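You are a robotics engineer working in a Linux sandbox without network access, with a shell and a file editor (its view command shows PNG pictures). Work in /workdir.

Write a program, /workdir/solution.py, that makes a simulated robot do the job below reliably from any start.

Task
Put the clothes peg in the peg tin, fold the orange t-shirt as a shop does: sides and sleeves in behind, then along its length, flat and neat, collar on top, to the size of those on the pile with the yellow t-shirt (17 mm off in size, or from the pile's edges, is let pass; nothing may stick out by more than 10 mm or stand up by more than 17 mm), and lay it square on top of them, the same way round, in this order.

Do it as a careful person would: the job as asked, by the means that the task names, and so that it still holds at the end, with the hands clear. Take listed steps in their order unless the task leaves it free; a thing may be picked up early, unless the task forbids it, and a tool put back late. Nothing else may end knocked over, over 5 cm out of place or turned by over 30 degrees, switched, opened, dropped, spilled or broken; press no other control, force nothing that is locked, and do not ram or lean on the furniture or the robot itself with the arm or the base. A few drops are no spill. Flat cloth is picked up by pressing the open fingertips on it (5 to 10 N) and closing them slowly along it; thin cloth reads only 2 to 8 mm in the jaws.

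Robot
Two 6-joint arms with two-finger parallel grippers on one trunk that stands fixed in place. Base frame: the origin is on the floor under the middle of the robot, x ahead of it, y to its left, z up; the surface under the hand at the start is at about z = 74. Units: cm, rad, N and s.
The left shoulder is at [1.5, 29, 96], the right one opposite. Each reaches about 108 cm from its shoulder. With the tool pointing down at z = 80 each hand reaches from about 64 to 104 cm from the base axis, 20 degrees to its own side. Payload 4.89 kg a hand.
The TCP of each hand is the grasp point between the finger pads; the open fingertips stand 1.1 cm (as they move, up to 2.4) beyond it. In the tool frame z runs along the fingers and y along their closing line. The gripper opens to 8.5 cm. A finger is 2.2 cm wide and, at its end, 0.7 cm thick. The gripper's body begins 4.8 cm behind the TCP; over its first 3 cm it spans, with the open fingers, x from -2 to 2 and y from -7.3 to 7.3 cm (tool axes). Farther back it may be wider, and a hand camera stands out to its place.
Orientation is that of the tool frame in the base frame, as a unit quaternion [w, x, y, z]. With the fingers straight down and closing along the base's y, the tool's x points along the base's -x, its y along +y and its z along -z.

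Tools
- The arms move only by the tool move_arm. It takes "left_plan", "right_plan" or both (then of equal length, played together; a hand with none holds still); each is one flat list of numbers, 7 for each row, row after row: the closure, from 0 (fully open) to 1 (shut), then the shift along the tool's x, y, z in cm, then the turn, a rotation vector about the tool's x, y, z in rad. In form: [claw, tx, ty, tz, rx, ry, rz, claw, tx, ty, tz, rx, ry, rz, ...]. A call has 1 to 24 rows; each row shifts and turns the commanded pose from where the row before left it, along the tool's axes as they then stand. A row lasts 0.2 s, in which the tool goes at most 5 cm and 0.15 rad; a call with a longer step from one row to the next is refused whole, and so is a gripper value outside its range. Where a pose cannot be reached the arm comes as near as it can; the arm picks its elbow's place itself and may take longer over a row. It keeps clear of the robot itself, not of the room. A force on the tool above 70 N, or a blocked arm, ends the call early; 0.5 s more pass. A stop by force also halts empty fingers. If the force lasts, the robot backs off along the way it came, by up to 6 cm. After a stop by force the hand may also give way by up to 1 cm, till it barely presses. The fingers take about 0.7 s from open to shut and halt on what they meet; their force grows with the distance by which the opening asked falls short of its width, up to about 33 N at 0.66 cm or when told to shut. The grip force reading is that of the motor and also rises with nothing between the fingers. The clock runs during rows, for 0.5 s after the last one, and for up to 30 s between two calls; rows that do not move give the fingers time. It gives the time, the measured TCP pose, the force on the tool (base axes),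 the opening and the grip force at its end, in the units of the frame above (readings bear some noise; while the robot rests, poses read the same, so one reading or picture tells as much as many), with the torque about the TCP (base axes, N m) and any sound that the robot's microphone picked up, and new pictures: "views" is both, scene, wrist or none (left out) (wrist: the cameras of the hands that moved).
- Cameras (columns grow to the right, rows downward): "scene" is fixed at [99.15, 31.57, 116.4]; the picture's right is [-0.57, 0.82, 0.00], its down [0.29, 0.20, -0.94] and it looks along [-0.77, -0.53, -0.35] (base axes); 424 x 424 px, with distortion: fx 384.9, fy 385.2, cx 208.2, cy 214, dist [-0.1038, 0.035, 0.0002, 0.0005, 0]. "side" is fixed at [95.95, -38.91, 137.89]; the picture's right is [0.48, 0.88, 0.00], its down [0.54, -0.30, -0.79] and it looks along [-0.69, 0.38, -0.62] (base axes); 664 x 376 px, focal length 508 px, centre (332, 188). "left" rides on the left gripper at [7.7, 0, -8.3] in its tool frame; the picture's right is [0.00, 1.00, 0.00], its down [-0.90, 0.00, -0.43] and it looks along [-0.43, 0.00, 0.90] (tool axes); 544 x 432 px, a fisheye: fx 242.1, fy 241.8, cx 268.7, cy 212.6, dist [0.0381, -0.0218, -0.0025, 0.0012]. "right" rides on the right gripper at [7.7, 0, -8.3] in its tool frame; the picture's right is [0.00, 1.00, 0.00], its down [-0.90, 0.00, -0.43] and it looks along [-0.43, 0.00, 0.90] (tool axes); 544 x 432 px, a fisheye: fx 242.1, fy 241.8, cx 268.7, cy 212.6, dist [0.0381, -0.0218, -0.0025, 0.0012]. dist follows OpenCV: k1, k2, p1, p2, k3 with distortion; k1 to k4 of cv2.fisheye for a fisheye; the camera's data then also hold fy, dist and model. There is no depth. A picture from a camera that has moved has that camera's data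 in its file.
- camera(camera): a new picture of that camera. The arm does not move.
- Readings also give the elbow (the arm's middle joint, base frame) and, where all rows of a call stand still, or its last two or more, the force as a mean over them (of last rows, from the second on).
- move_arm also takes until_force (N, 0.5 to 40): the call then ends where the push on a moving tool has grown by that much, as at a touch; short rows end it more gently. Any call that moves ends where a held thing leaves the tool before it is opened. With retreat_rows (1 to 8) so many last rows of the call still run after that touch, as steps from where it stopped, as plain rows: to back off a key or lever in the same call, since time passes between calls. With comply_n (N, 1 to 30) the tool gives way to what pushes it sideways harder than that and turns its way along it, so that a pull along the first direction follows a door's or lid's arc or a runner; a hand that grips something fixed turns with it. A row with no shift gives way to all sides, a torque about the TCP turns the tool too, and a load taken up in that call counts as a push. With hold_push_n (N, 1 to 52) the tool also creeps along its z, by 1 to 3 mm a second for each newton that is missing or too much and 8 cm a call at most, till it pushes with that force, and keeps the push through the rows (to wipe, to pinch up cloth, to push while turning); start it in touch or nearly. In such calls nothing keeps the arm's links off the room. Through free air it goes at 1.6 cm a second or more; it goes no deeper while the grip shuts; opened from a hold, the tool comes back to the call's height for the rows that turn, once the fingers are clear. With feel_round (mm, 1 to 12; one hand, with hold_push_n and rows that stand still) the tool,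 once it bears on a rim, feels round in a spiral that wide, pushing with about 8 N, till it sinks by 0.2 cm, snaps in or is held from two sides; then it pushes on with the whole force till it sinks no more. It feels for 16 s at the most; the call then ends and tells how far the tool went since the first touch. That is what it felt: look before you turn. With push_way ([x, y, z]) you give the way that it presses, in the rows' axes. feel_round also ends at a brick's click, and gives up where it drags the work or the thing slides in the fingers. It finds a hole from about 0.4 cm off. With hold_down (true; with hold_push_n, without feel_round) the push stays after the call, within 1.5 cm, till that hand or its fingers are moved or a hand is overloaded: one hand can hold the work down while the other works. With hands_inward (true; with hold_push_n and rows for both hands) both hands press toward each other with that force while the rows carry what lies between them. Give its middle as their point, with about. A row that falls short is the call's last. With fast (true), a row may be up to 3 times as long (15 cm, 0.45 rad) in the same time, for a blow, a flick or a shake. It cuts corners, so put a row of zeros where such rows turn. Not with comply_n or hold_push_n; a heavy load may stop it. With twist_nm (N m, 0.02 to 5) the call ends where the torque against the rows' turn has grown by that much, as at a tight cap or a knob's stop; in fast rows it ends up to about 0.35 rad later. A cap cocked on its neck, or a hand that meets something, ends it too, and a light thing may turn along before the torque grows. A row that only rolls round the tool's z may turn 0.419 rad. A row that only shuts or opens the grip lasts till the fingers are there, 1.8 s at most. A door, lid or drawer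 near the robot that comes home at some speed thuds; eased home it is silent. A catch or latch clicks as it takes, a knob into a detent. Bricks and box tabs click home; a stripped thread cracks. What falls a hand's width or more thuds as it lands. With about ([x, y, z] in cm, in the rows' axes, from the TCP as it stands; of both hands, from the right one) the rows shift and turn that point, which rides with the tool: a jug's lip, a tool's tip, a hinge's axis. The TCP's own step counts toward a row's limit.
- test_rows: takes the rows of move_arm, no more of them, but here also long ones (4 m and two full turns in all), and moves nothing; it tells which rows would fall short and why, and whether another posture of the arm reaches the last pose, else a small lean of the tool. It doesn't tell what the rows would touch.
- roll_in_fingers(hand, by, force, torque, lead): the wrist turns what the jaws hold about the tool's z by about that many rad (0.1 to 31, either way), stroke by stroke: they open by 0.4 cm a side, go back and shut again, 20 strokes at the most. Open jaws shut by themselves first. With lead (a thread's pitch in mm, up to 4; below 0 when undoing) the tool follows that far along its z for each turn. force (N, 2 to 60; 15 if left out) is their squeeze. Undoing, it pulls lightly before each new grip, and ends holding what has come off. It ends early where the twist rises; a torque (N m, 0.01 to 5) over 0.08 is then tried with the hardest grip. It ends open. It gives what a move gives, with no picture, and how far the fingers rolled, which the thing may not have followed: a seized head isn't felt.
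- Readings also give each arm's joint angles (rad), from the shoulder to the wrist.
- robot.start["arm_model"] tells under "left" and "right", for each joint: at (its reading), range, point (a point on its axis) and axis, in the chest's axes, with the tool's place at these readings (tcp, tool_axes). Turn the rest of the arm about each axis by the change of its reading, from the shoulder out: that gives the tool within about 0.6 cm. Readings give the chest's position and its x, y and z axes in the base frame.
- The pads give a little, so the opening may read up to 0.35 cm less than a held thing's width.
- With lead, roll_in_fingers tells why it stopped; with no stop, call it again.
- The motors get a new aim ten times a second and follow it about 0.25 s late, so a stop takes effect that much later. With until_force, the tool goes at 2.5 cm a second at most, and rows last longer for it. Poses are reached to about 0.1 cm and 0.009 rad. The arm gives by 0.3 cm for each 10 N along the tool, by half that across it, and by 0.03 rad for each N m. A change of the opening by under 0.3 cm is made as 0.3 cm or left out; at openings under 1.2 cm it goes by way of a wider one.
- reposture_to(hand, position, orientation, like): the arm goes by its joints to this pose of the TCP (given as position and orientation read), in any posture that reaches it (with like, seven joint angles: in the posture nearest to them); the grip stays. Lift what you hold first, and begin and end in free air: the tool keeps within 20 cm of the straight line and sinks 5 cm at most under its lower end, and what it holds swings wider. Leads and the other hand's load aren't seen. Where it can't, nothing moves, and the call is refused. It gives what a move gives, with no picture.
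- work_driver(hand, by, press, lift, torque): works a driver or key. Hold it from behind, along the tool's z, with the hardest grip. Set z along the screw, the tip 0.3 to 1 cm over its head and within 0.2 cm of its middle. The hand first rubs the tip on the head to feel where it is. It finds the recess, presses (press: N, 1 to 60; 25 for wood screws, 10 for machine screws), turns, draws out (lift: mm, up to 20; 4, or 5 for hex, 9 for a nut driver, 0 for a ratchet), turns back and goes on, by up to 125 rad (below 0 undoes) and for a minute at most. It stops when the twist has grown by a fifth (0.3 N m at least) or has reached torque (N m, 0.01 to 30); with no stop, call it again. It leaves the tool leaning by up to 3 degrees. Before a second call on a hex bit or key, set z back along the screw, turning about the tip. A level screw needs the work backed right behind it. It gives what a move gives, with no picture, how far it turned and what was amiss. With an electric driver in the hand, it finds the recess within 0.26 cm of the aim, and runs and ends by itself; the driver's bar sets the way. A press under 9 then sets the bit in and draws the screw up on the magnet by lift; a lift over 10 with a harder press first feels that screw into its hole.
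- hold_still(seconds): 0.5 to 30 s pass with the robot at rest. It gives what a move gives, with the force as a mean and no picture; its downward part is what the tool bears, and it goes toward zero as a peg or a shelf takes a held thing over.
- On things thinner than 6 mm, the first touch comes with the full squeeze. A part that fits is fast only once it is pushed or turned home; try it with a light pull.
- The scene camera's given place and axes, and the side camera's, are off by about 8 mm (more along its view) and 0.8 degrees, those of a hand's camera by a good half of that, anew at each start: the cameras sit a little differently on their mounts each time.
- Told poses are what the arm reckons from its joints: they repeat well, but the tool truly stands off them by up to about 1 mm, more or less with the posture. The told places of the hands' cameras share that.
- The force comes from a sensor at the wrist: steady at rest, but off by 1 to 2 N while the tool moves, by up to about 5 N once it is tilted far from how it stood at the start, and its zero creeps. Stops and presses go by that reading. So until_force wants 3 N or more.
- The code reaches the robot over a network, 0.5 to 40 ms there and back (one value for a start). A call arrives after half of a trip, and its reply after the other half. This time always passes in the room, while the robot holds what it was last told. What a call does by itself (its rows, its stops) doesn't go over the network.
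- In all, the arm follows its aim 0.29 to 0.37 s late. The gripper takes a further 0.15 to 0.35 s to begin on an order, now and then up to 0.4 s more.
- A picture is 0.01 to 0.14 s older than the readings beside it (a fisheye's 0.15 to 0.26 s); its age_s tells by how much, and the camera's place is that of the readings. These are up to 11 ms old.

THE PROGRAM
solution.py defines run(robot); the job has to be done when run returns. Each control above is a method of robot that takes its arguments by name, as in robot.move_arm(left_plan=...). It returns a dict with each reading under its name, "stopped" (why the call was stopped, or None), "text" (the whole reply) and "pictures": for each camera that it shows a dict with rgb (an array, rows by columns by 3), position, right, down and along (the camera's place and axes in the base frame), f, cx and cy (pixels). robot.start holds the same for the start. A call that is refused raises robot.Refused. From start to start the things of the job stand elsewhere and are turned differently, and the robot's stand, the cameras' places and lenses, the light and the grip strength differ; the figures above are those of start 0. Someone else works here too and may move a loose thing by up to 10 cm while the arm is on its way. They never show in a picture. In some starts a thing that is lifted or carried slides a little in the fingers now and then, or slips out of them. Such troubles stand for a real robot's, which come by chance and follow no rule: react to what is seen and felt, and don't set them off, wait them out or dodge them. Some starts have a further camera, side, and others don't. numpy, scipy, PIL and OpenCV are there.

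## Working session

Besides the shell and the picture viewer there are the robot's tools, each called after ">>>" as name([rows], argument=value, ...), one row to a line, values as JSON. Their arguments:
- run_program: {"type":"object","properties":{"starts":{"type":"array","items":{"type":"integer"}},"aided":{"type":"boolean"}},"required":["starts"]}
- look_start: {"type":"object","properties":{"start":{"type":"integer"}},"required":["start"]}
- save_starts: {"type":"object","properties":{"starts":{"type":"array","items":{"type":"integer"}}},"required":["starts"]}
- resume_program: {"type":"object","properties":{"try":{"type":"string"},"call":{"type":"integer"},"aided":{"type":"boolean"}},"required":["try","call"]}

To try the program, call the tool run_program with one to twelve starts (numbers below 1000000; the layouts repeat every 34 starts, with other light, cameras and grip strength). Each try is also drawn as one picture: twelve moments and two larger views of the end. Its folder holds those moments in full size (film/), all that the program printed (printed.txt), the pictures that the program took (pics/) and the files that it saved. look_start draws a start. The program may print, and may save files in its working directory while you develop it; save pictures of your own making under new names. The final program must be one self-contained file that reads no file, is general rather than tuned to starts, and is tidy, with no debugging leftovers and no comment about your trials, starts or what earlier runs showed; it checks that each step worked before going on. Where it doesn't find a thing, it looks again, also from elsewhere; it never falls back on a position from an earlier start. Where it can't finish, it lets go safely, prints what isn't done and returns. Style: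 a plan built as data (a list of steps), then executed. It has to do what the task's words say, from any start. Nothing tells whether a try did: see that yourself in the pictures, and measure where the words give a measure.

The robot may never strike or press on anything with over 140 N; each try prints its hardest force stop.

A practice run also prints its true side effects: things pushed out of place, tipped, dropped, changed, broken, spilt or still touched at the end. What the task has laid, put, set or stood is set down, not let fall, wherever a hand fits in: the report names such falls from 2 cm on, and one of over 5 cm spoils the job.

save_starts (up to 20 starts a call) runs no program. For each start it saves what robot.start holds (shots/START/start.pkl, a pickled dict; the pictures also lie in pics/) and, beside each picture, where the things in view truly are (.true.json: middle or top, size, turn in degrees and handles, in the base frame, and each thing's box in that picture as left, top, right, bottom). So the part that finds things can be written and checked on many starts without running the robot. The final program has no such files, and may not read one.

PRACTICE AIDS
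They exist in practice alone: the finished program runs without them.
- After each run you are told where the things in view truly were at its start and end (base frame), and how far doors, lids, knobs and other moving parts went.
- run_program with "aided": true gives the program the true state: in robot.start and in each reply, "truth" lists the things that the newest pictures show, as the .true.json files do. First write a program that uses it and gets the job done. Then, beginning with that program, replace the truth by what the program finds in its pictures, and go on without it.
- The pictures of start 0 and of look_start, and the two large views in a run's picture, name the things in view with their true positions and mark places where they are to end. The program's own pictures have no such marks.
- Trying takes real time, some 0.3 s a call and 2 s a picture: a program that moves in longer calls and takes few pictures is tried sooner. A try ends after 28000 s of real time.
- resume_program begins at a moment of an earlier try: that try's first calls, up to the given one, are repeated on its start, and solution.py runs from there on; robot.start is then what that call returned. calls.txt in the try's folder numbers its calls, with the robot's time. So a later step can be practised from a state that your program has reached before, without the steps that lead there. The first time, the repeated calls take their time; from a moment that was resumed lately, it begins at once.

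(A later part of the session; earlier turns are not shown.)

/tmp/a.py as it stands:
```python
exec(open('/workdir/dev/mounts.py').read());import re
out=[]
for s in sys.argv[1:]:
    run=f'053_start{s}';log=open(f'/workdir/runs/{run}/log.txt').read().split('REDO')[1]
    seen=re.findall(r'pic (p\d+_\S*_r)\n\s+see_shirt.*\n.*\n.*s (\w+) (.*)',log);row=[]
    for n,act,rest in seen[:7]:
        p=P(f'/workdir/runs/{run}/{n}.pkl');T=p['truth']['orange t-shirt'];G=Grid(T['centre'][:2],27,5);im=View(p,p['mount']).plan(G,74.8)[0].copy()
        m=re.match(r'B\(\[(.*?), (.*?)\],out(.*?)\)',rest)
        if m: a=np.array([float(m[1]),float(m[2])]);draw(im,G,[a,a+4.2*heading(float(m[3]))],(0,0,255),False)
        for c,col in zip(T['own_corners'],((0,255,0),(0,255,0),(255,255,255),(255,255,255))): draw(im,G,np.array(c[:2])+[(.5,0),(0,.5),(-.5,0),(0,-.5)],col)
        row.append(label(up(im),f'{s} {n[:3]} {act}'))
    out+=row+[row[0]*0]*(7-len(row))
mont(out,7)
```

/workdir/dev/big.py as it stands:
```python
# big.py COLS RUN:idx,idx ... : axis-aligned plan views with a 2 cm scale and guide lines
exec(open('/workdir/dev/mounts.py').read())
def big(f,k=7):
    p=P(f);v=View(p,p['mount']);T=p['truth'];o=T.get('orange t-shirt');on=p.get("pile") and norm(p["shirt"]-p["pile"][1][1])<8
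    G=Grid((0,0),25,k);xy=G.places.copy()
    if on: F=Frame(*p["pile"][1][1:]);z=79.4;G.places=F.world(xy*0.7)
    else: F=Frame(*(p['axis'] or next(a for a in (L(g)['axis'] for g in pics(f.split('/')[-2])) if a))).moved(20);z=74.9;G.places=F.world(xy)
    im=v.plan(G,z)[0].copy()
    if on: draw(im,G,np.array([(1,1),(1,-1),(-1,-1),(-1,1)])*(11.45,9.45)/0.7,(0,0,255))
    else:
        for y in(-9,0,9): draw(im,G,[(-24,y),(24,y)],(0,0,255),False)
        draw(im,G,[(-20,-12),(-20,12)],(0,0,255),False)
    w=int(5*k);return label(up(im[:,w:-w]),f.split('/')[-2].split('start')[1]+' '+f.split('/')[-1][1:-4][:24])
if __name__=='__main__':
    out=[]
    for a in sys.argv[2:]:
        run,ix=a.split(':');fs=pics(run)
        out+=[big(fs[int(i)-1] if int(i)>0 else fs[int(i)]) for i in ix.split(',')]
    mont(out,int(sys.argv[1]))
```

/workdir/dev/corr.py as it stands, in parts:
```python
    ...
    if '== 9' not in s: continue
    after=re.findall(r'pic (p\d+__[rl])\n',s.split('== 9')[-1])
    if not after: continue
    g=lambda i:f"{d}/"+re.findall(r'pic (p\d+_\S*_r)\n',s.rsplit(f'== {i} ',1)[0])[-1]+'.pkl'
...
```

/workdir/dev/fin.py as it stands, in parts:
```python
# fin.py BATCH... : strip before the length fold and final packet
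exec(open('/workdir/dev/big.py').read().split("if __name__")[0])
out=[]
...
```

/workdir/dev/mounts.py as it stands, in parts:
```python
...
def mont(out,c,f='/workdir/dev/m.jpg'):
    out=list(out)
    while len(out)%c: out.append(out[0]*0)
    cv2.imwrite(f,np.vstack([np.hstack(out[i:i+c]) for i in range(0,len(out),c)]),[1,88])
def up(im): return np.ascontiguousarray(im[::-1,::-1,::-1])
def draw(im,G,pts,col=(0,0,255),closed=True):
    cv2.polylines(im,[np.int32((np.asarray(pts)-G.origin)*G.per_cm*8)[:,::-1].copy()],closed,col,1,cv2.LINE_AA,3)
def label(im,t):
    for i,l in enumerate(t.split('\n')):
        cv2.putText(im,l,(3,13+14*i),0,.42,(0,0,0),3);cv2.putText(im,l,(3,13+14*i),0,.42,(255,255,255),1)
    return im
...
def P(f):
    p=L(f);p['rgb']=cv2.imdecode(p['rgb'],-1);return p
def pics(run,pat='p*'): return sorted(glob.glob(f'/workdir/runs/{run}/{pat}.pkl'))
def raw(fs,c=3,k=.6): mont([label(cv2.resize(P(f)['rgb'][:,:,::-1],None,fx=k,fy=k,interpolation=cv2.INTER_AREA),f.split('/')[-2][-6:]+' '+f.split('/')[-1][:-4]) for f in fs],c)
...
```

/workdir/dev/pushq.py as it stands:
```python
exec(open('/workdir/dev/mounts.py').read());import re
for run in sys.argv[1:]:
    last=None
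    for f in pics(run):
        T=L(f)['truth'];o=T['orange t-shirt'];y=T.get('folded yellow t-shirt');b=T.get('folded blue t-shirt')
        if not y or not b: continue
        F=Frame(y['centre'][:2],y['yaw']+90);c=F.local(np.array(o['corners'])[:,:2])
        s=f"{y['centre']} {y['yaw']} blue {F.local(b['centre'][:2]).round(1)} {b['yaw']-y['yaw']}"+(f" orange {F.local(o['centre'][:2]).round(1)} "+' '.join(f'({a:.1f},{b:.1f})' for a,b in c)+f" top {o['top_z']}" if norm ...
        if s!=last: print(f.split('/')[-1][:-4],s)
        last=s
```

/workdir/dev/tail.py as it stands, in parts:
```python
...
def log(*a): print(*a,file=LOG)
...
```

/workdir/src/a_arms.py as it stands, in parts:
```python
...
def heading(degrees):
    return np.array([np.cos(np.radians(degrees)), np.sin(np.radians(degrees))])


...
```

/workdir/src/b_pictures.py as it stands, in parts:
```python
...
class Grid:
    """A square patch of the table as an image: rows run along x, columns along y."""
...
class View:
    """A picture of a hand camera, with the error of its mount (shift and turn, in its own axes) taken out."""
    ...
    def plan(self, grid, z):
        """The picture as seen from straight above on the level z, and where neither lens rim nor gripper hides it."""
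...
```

View /workdir/dev/m.jpg

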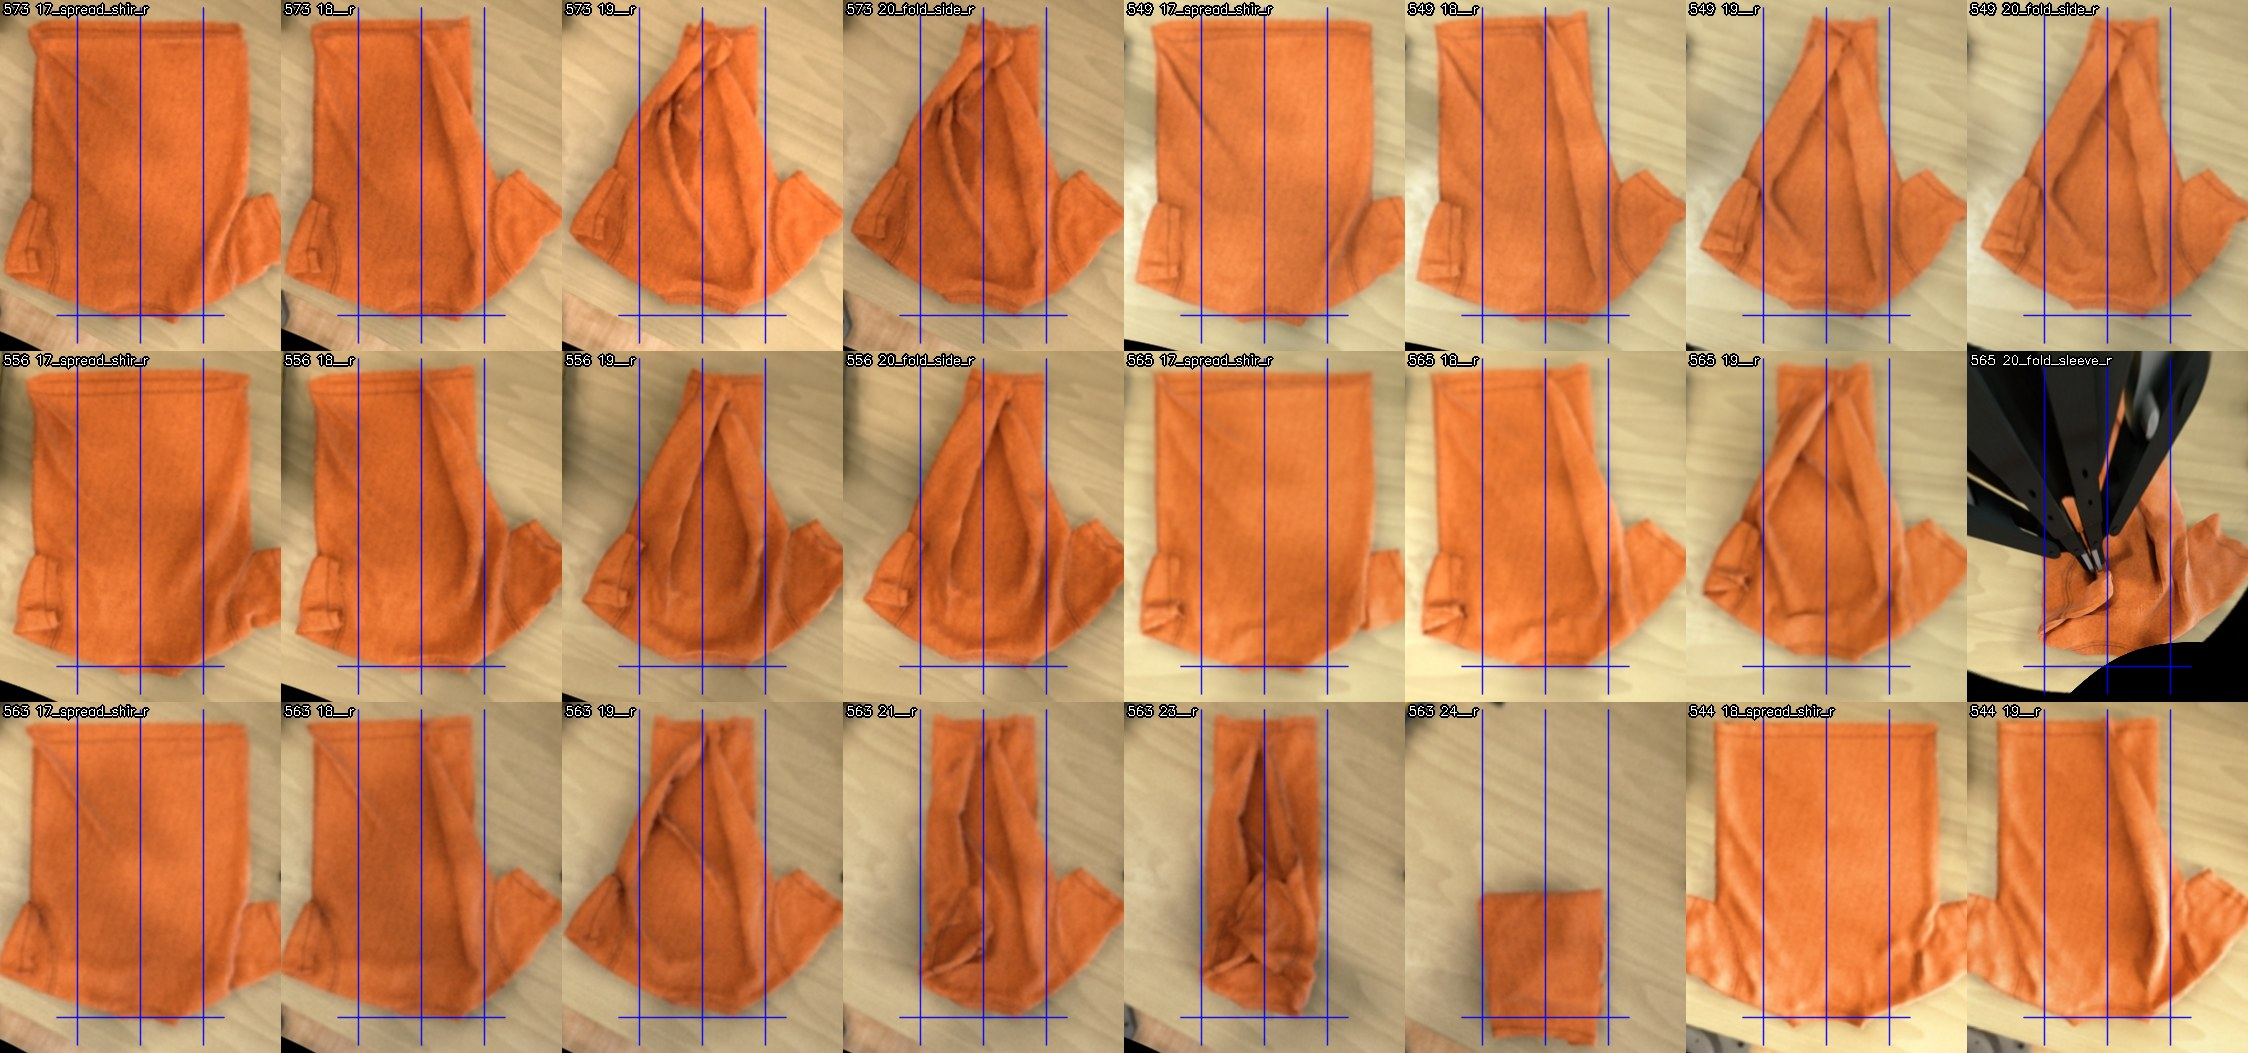

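```bash
cd /workdir; sed -n '/REDO/,$p' runs/053_start561/log.txt | head -30 | cut -c1-170; sed -i 's/seen=re.findall.*/seen=re.findall(r"pic (p\\d+_\\S*_r)\\n\\s+see_shirt.*\\n(?:.*find_flat.*\\n)?.*s (\\w+) (.*)",log);row=[]/' /tmp/a.py; sed -i 's/re.findall(r"pic/re.findall(r"pic/; s/\.\*s (\\w+) (\.\*)/.*?\\ds (\\w+) (.*)/' /tmp/a.py; python3 /tmp/a.py 561 573 544 546 549 550 556 568
```

```text
REDO 0
[182] 339.0s spread_shirt
   pic p38_spread_shir_r
   see_shirt -> S([75.1, 1.7],497,UP)
   find_flat_shirt -> None
  [184] 343.4s stretch_out B([75.1, 1.7],out-90) 60
     room_for -> F([55.6, -14.1],-90.0)
    [184] 343.4s pinch {r:B([75.1, 1.7],out-90)} 4.20 4.31
       easiest_axes -> {r:yaw-0,lean0}
TXT 187 stopped in row 8 (right hand): the force on the tool changed[-0.7, 0.1, -0.4][0.0, -0.6, 4.2][61.74, 43.56, 106.02][74.95, -0.27, 81.41]
         l:z103.6 w8.51 r:z79.2 w0.48 T[[80.2,4.1,79.8],[81.0,0.5,79.1],[77.2,6.2,79.1],[77.8,1.2,80.1]] n[84.4,-1.3,78.7] top82.0 o0.25
     pic p39_spread_shir-stretch_out_l
    [193] 363.9s pinch {l:B([46.1, -28.4],out-180)} 4.20
       easiest_axes -> {l:yaw-90,lean0}
         l:z74.3 w0.44 r:z77.4 w0.41 T[[58.1,-25.3,74.2],[48.6,-25.9,74.1],[53.4,-43.9,74.1],[56.0,-57.9,75.8]] n[57.5,-58.2,74.4] top79.4 o0.31
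     room_for -> F([36.6, -37.1],10.0)
    [200] 377.4s tauten 21.80
         half 16.94
    [209] 391.9s let_go {l:(0 0) r:(0 0)} 4.20
         l:z82.5 w4.25 r:z82.3 w4.22 T[[51.8,-22.8,74.2],[66.7,-12.6,75.1],[53.4,-43.0,75.4],[57.2,-55.1,74.9]] n[73.5,-55.6,76.4] top77.5 o0.53
   pic p40_spread_shir_r
   see_shirt -> S([65.1, -36.4],805,UP)
   find_flat_shirt -> None
   loose_end -> B([72.8, -54.2],out-14)
  [213] 399.0s stretch_out B([72.8, -54.2],out-14) -60
     room_for -> F([55.6, -16.1],-90.0)
    [213] 399.0s pinch {r:B([72.8, -54.2],out-14)} 4.20 0.20
       easiest_axes -> {r:yaw-104,lean0}
         l:z103.8 w4.22 r:z74.3 w0.41 T[[51.8,-22.8,74.2],[66.7,-12.6,75.1],[53.4,-43.0,75.4],[57.3,-55.4,74.8]] n[72.5,-55.5,75.0] top77.5 o0.53
     pic p41_spread_shir-stretch_out_lTraceback (most recent call last):
  File "/tmp/a.py", line 12, in <module>
    out+=row+[row[0]*0]*(7-len(row))
              ~~~^^^
IndexError: list index out of range
```

```bash
cd /workdir; cat > dev/redo.py <<'E'
exec(open('/workdir/dev/mounts.py').read());import re
out=[]
for run in sys.argv[1:]:
    lines=open(f'/workdir/runs/{run}/log.txt').read().split('REDO')[-1].split('\n');row=[];n=None
    for l in lines:
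        m=re.match(r'\s*pic (p\d+_spread_shir_r)',l)
        if m: n=m[1]
        m=re.match(r'\s*\[\d+\] \S+s (stretch_out|lay_by_hem|lay_by\w+) (.*)',l)
        if not m or not n: continue
        act,rest=m.groups()
        p=P(f'/workdir/runs/{run}/{n}.pkl');T=p['truth']['orange t-shirt'];G=Grid(T['centre'][:2],27,5);im=View(p,p['mount']).plan(G,74.8)[0].copy()
        m=re.match(r'B\(\[(.*?), (.*?)\],out(.*?)\)',rest)
        if m: a=np.array([float(m[1]),float(m[2])]);draw(im,G,[a,a+4.2*heading(float(m[3]))],(0,0,255),False)
        for c,col in zip(T['own_corners'],((0,255,0),(0,255,0),(255,255,255),(255,255,255))): draw(im,G,np.array(c[:2])+[(.5,0),(0,.5),(-.5,0),(0,-.5)],col)
        row.append(label(up(im),f'{run[9:]} {n[:3]} {act}'))
    row=row[:7];out+=row+[row[0]*0]*(7-len(row))
mont(out,7)
E
python3 dev/redo.py 053_start{561,573,544,546,549,550,556,568}
```

```text
(no output)
```

View /workdir/dev/m.jpg

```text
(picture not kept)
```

```bash
cd /workdir; for r in runs/04[5-9]_* runs/05*; do a=$(sed '/REDO/,$d' $r/log.txt); echo $(basename $r) st$(echo "$a" | grep -c "s stretch_out") lay$(echo "$a" | grep -c "s lay_by_hem") $(echo "$a" | grep -o "left the tool\|slipped from the [a-z]*" | tr '\n' ';') ; done | grep -v "st1 lay[12]$" | cut -c1-150; ls -d runs/04[5-9]_* runs/05* | wc -l; grep -l "left the tool\|slipped" runs/*/log.txt | wc -l;  grep -H "left the tool\|slipped" runs/*/log.txt | cut -c1-190 | tail -30
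```

```text
045_start327 st0 lay0
046_start361 st1 lay0
046_start365 st1 lay1 left the tool;left the tool;left the tool;
047_start389 st0 lay0
047_start394 st0 lay0
047_start399 st0 lay0
047_start405 st0 lay0
047_start428 st0 lay0
047_start439 st0 lay0
048_start389 st0 lay0
048_start394 st0 lay0
048_start399 st0 lay0
048_start405 st0 lay0
048_start428 st0 lay0
048_start439 st0 lay0
049_start459 st12 lay2
049_start462 st11 lay3
049_start473 st6 lay3
050_start268 st0 lay0
050_start271 st0 lay0
050_start315 st0 lay0
050_start322 st0 lay0
050_start340 st0 lay0
050_start455 st0 lay0
050_start459 st0 lay0
050_start464 st0 lay0
050_start473 st6 lay2 left the tool;left the tool;left the tool;
051_start315 st10 lay4
85
7
runs/007_start136/log.txt:TXT 26 stopped in row 2 (right hand): the held thing left the tool; the commanded pose is now the measured one
runs/007_start136/log.txt:TXT 28 stopped in row 5 (left hand): the held thing left the tool; the commanded pose is now the measured one
runs/007_start136/log.txt:TXT 39 stopped in row 17 (right hand): the held thing left the tool; the commanded pose is now the measured one
runs/007_start170/log.txt:TXT 90 stopped in row 11 (right hand): the held thing left the tool; the commanded pose is now the measured one
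runs/007_start34/log.txt:TXT 27 stopped in row 2 (left hand): the held thing left the tool; the commanded pose is now the measured one
runs/007_start68/log.txt:TXT 27 stopped in row 2 (left hand): the held thing left the tool; the commanded pose is now the measured one
runs/037_start214/log.txt:TXT 164 stopped in row 6 (right hand): the held thing left the tool; the commanded pose is now the measured one
runs/037_start214/log.txt:     TROUBLE in stretch_out a move ended early: stopped in row 6 (right hand): the held thing left the tool; the commanded pose is now the measured one
runs/037_start214/log.txt:   TROUBLE in spread_shirt a move ended early: stopped in row 6 (right hand): the held thing left the tool; the commanded pose is now the measured one
runs/046_start365/log.txt:TXT 156 stopped in row 4 (right hand): the held thing left the tool; the commanded pose is now the measured one
runs/046_start365/log.txt:     TROUBLE in let_go a move ended early: stopped in row 4 (right hand): the held thing left the tool; the commanded pose is now the measured one
runs/046_start365/log.txt:   TROUBLE in lay_on_pile a move ended early: stopped in row 4 (right hand): the held thing left the tool; the commanded pose is now the measured one
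runs/050_start473/log.txt:TXT 272 stopped in row 10 (right hand): the held thing left the tool[-0.1, 0.2, 0.2][0.2, 0.3, -0.3][61.86, 15.81, 106.31][75.75, -29.12, 83.12]
runs/050_start473/log.txt:     TROUBLE in fold_over a move ended early: stopped in row 10 (right hand): the held thing left the tool; the commanded pose is now the measured one
runs/050_start473/log.txt:   TROUBLE in fold_sleeve a move ended early: stopped in row 10 (right hand): the held thing left the tool; the commanded pose is now the measured one
```

```bash
cd /workdir; cat > /tmp/a.py <<'E'
exec(open('/workdir/dev/big.py').read().split("if __name__")[0]);import re
out=[]
for s in (565,561,569,559,544,546,550,568):
    run=f'053_start{s}';log=open(f'/workdir/runs/{run}/log.txt').read().split('REDO')[0]
    n=re.findall(r'pic (p\d+__[rl])\n',log);k=re.findall(r'pic (p\d+__[rl])\n',log.split('== 9')[1])
    i=n.index(k[0])
    out+=[big(f'/workdir/runs/{run}/{x}.pkl') for x in (n[i-2],n[i-1],k[0],k[-1])]
    print(s,re.findall('HANG.*|MEASURE.*',log))
mont(out,8)
E
python3 /tmp/a.py
```

```text
565 ['HANG [8.6, 9.1]', 'MEASURE x -11.5..12.0 y -9.3..9.5 size 23.5x18.8 | L [9.3, 9.1, 8.7, 9.4, 7.4] R [8.7, 8.8, 9.0, 9.1, 9.1] back [-10.2, -11.3, -11.1] front [12.0, 11.5]']
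561 ['HANG [9.7, 9.8]', 'MEASURE x -12.2..11.4 y -11.2..9.0 size 23.6x20.3 | L [8.6, 8.8, 8.9, 9.0, 8.7] R [8.4, 9.3, 10.1, 10.9, 11.2] back [-10.8, -11.6, -12.2] front [11.4, 10.6]']
569 ['HANG [9.6, 10.3]', 'MEASURE x -12.3..10.7 y -8.9..10.7 size 23.0x19.6 | L [8.7, 9.3, 10.1, 10.6, 9.7] R [8.8, 8.8, 8.8, 8.6, 8.2] back [-12.2, -12.2, -11.6] front [10.1, 10.7]']
559 ['HANG [8.7, 8.4]', 'MEASURE x -12.3..10.4 y -9.0..9.3 size 22.7x18.3 | L [8.6, 9.3, 8.9, 8.2, 7.7] R [8.1, 8.5, 8.8, 8.9, 8.6] back [-11.5, -12.1, -12.1] front [10.4, 9.9]']
544 ['HANG [8.3, 10.4]', 'MEASURE x -13.2..10.6 y -8.2..11.4 size 23.8x19.6 | L [9.7, 10.4, 11.2, 11.3, 10.4] R [6.3, 6.7, 7.6, 8.1, 7.4] back [-12.1, -13.1, -10.0] front [10.6, 9.1]']
546 ['HANG [10.0, 8.7]', 'MEASURE x -11.3..11.4 y -9.4..9.6 size 22.6x18.9 | L [8.0, 7.7, 8.1, 9.3, 9.5] R [9.0, 9.2, 9.3, 9.2, 8.1] back [-10.7, -11.1, -11.0] front [11.1, 11.4]']
550 ['HANG [9.9, 10.2]', 'MEASURE x -11.3..11.1 y -10.2..10.6 size 22.4x20.8 | L [9.0, 9.3, 9.7, 10.5, 10.0] R [8.5, 9.1, 9.5, 9.9, 10.1] back [-11.3, -11.0, -11.2] front [11.1, 11.1]']
568 ['HANG [8.9, 10.3]', 'MEASURE x -11.3..10.9 y -9.7..9.9 size 22.2x19.6 | L [8.9, 9.1, 9.3, 9.7, 9.7] R [6.9, 7.5, 8.8, 9.5, 9.6] back [-11.3, -11.0, -10.8] front [10.3, 10.9]']
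```

View /workdir/dev/m.jpg

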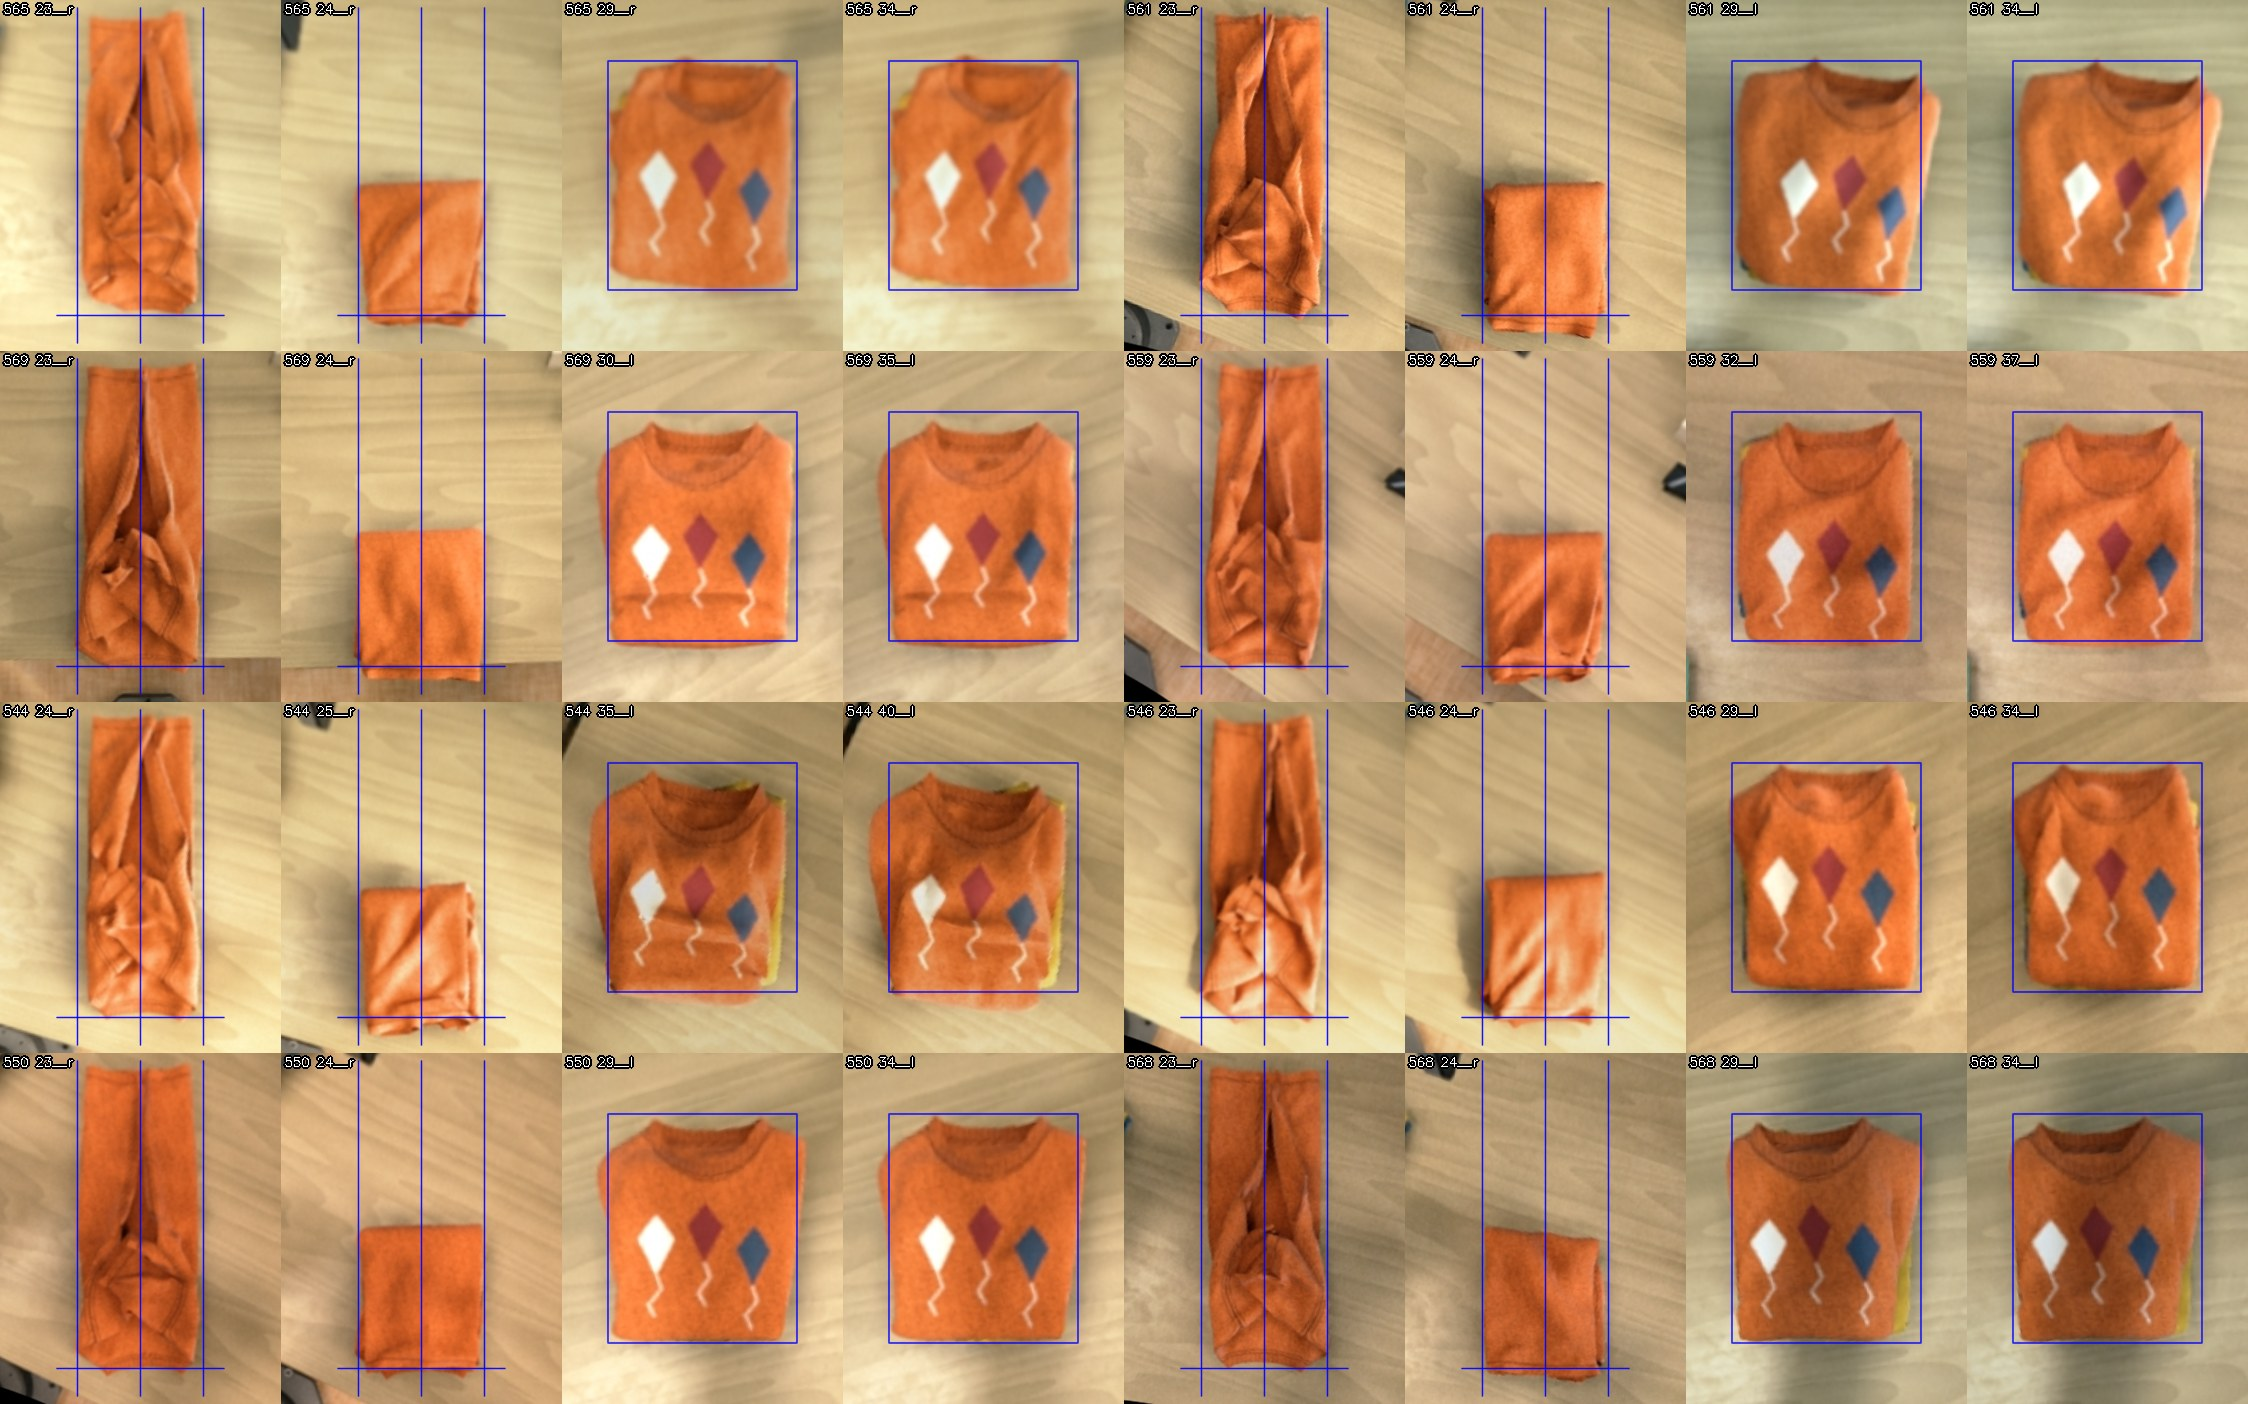

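```bash
cd /workdir; sed -n '/== 8/,/== 10/p' runs/053_start544/log.txt | cut -c1-200; sed -n '/== 9/,/== 10/p' runs/053_start561/log.txt | cut -c1-200; cat > /tmp/a.py <<'E'
exec(open('/workdir/dev/mounts.py').read())
fs=sum([pics(f'053_start{s}','p*lay_on*')[-2:] for s in (544,561,569,546)],[])
raw(fs,4,.8)
E
python3 /tmp/a.py; python3 dev/pushq.py 053_start544 | head -8
```

```text
== 8 bring the pile within reach
[135] 268.2s draw_pile_near
   pic p26_draw_pile_n_l
   find_pile -> None
   pic p27_draw_pile_n_l
   find_pile -> None
   pic p28_draw_pile_n_l
   find_pile -> None
   pic p29_draw_pile_n_r
   find_pile -> None
   pic p30_draw_pile_n_l
   find_pile -> None
   pic p31_draw_pile_n_l
   find_pile -> P(F([76.6, 3.4],25.1),[21.5, 17.4, 77.9])
   shortfall -> [-0.0, -0.0]
 shortfall -> [-0.0, -0.0]
== 9 lay the shirt on the pile
[147] 285.3s lay_on_pile
   pic p32_lay_on_pile_r
   see_shirt -> S([53.5, -33.7],337)
   straightened -> F([45.6, -36.8],20.5)
  [149] 287.9s pinch {l:B([58.4, -25.9],out16) r:B([62.0, -38.4],out16)} 5.00 0.40
     easiest_axes -> {l:yaw-74,lean0 r:yaw106,lean0}
TXT 152 stopped in row 8 (left hand): the force on the tool changed [-0.4, 0.2, 4.2][0.6, 0.4, 0.3][60.98, -25.27, 77.55][64.46, -37.76, 77.5]
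       l:z75.5 w0.81 r:z74.5 w0.41 T[[42.9,-35.7,74.3],[45.4,-38.2,74.4],[53.2,-28.2,76.0],[58.0,-37.1,74.7]] n[44.6,-38.0,74.2] top78.1 o0.22
   pic p33_lay_on_pile_l
   pic p34_lay_on_pile_r
   find_pile -> None
HANG [8.3, 10.4]
   hanging_off_centre -> -1.09
  [165] 317.8s let_go {l:[-3.17, -1.49] r:[-3.17, -1.49]}
       l:z86.0 w2.55 r:z86.0 w2.55 T[[78.2,12.0,78.6],[79.7,6.6,78.4],[72.5,9.0,79.6],[77.5,4.2,81.0]] n[85.0,7.4,78.3] top82.6 o0.27
 pic p35__l
 see_shirt -> S([74.8, 4.4],376,UP)
 on_pile_within -> True
== 10 have the shirt lie flat and square
== 9 lay the shirt on the pile
[138] 267.3s lay_on_pile
   pic p26_lay_on_pile_r
   see_shirt -> S([52.2, -37.5],364)
   straightened -> F([44.3, -40.1],18.1)
  [140] 270.0s pinch {l:B([56.6, -29.0],out20) r:B([61.0, -41.2],out20)} 5.00 0.40
     easiest_axes -> {l:yaw-70,lean0 r:yaw110,lean0}
TXT 143 stopped in row 8 (left hand): the force on the tool changed [0.5, 0.6, 2.7][-0.2, 0.5, 3.3][58.77, -28.29, 77.18][63.26, -40.42, 77.0]
       l:z75.1 w0.63 r:z74.9 w0.85 T[[42.6,-39.8,74.8],[43.4,-40.1,74.5],[50.3,-32.3,75.8],[56.2,-39.3,74.5]] n[44.1,-41.6,74.2] top77.8 o0.23
   pic p27_lay_on_pile_l
   pic p28_lay_on_pile_r
   find_pile -> None
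HANG [9.7, 9.8]
   hanging_off_centre -> -0.06
  [151] 294.0s let_go {l:[-3.5, -0.1] r:[-3.5, -0.1]}
       l:z85.9 w2.59 r:z85.8 w2.63 T[[80.3,4.1,79.8],[81.1,0.3,79.4],[77.0,5.9,79.3],[78.2,-0.3,81.0]] n[84.5,-1.5,78.3] top82.0 o0.28
 pic p29__l
 see_shirt -> S([73.8, 1.5],398,UP)
 on_pile_within -> True
== 10 have the shirt lie flat and square
p01_survey_l [76.4, 3.6, 77.1] -66.0 blue [1.  0.3] -3.0
p35__l [76.4, 3.6, 77.1] -66.0 blue [1.  0.3] -3.0 orange [-3.3  2. ] (-11.1,8.9) (-12.1,-5.1) (7.4,-7.9) (8.1,9.8) top 82.6
p38_pat_flat-relief_l [76.4, 3.6, 77.1] -66.0 blue [1.  0.3] -3.0 orange [-3.3  2. ] (-11.4,8.8) (-12.6,-5.4) (7.5,-7.8) (8.1,10.0) top 82.1
p45_spread_shir-stretch_out_l [76.4, 3.6, 77.1] -66.0 blue [1.  0.3] -3.0
```

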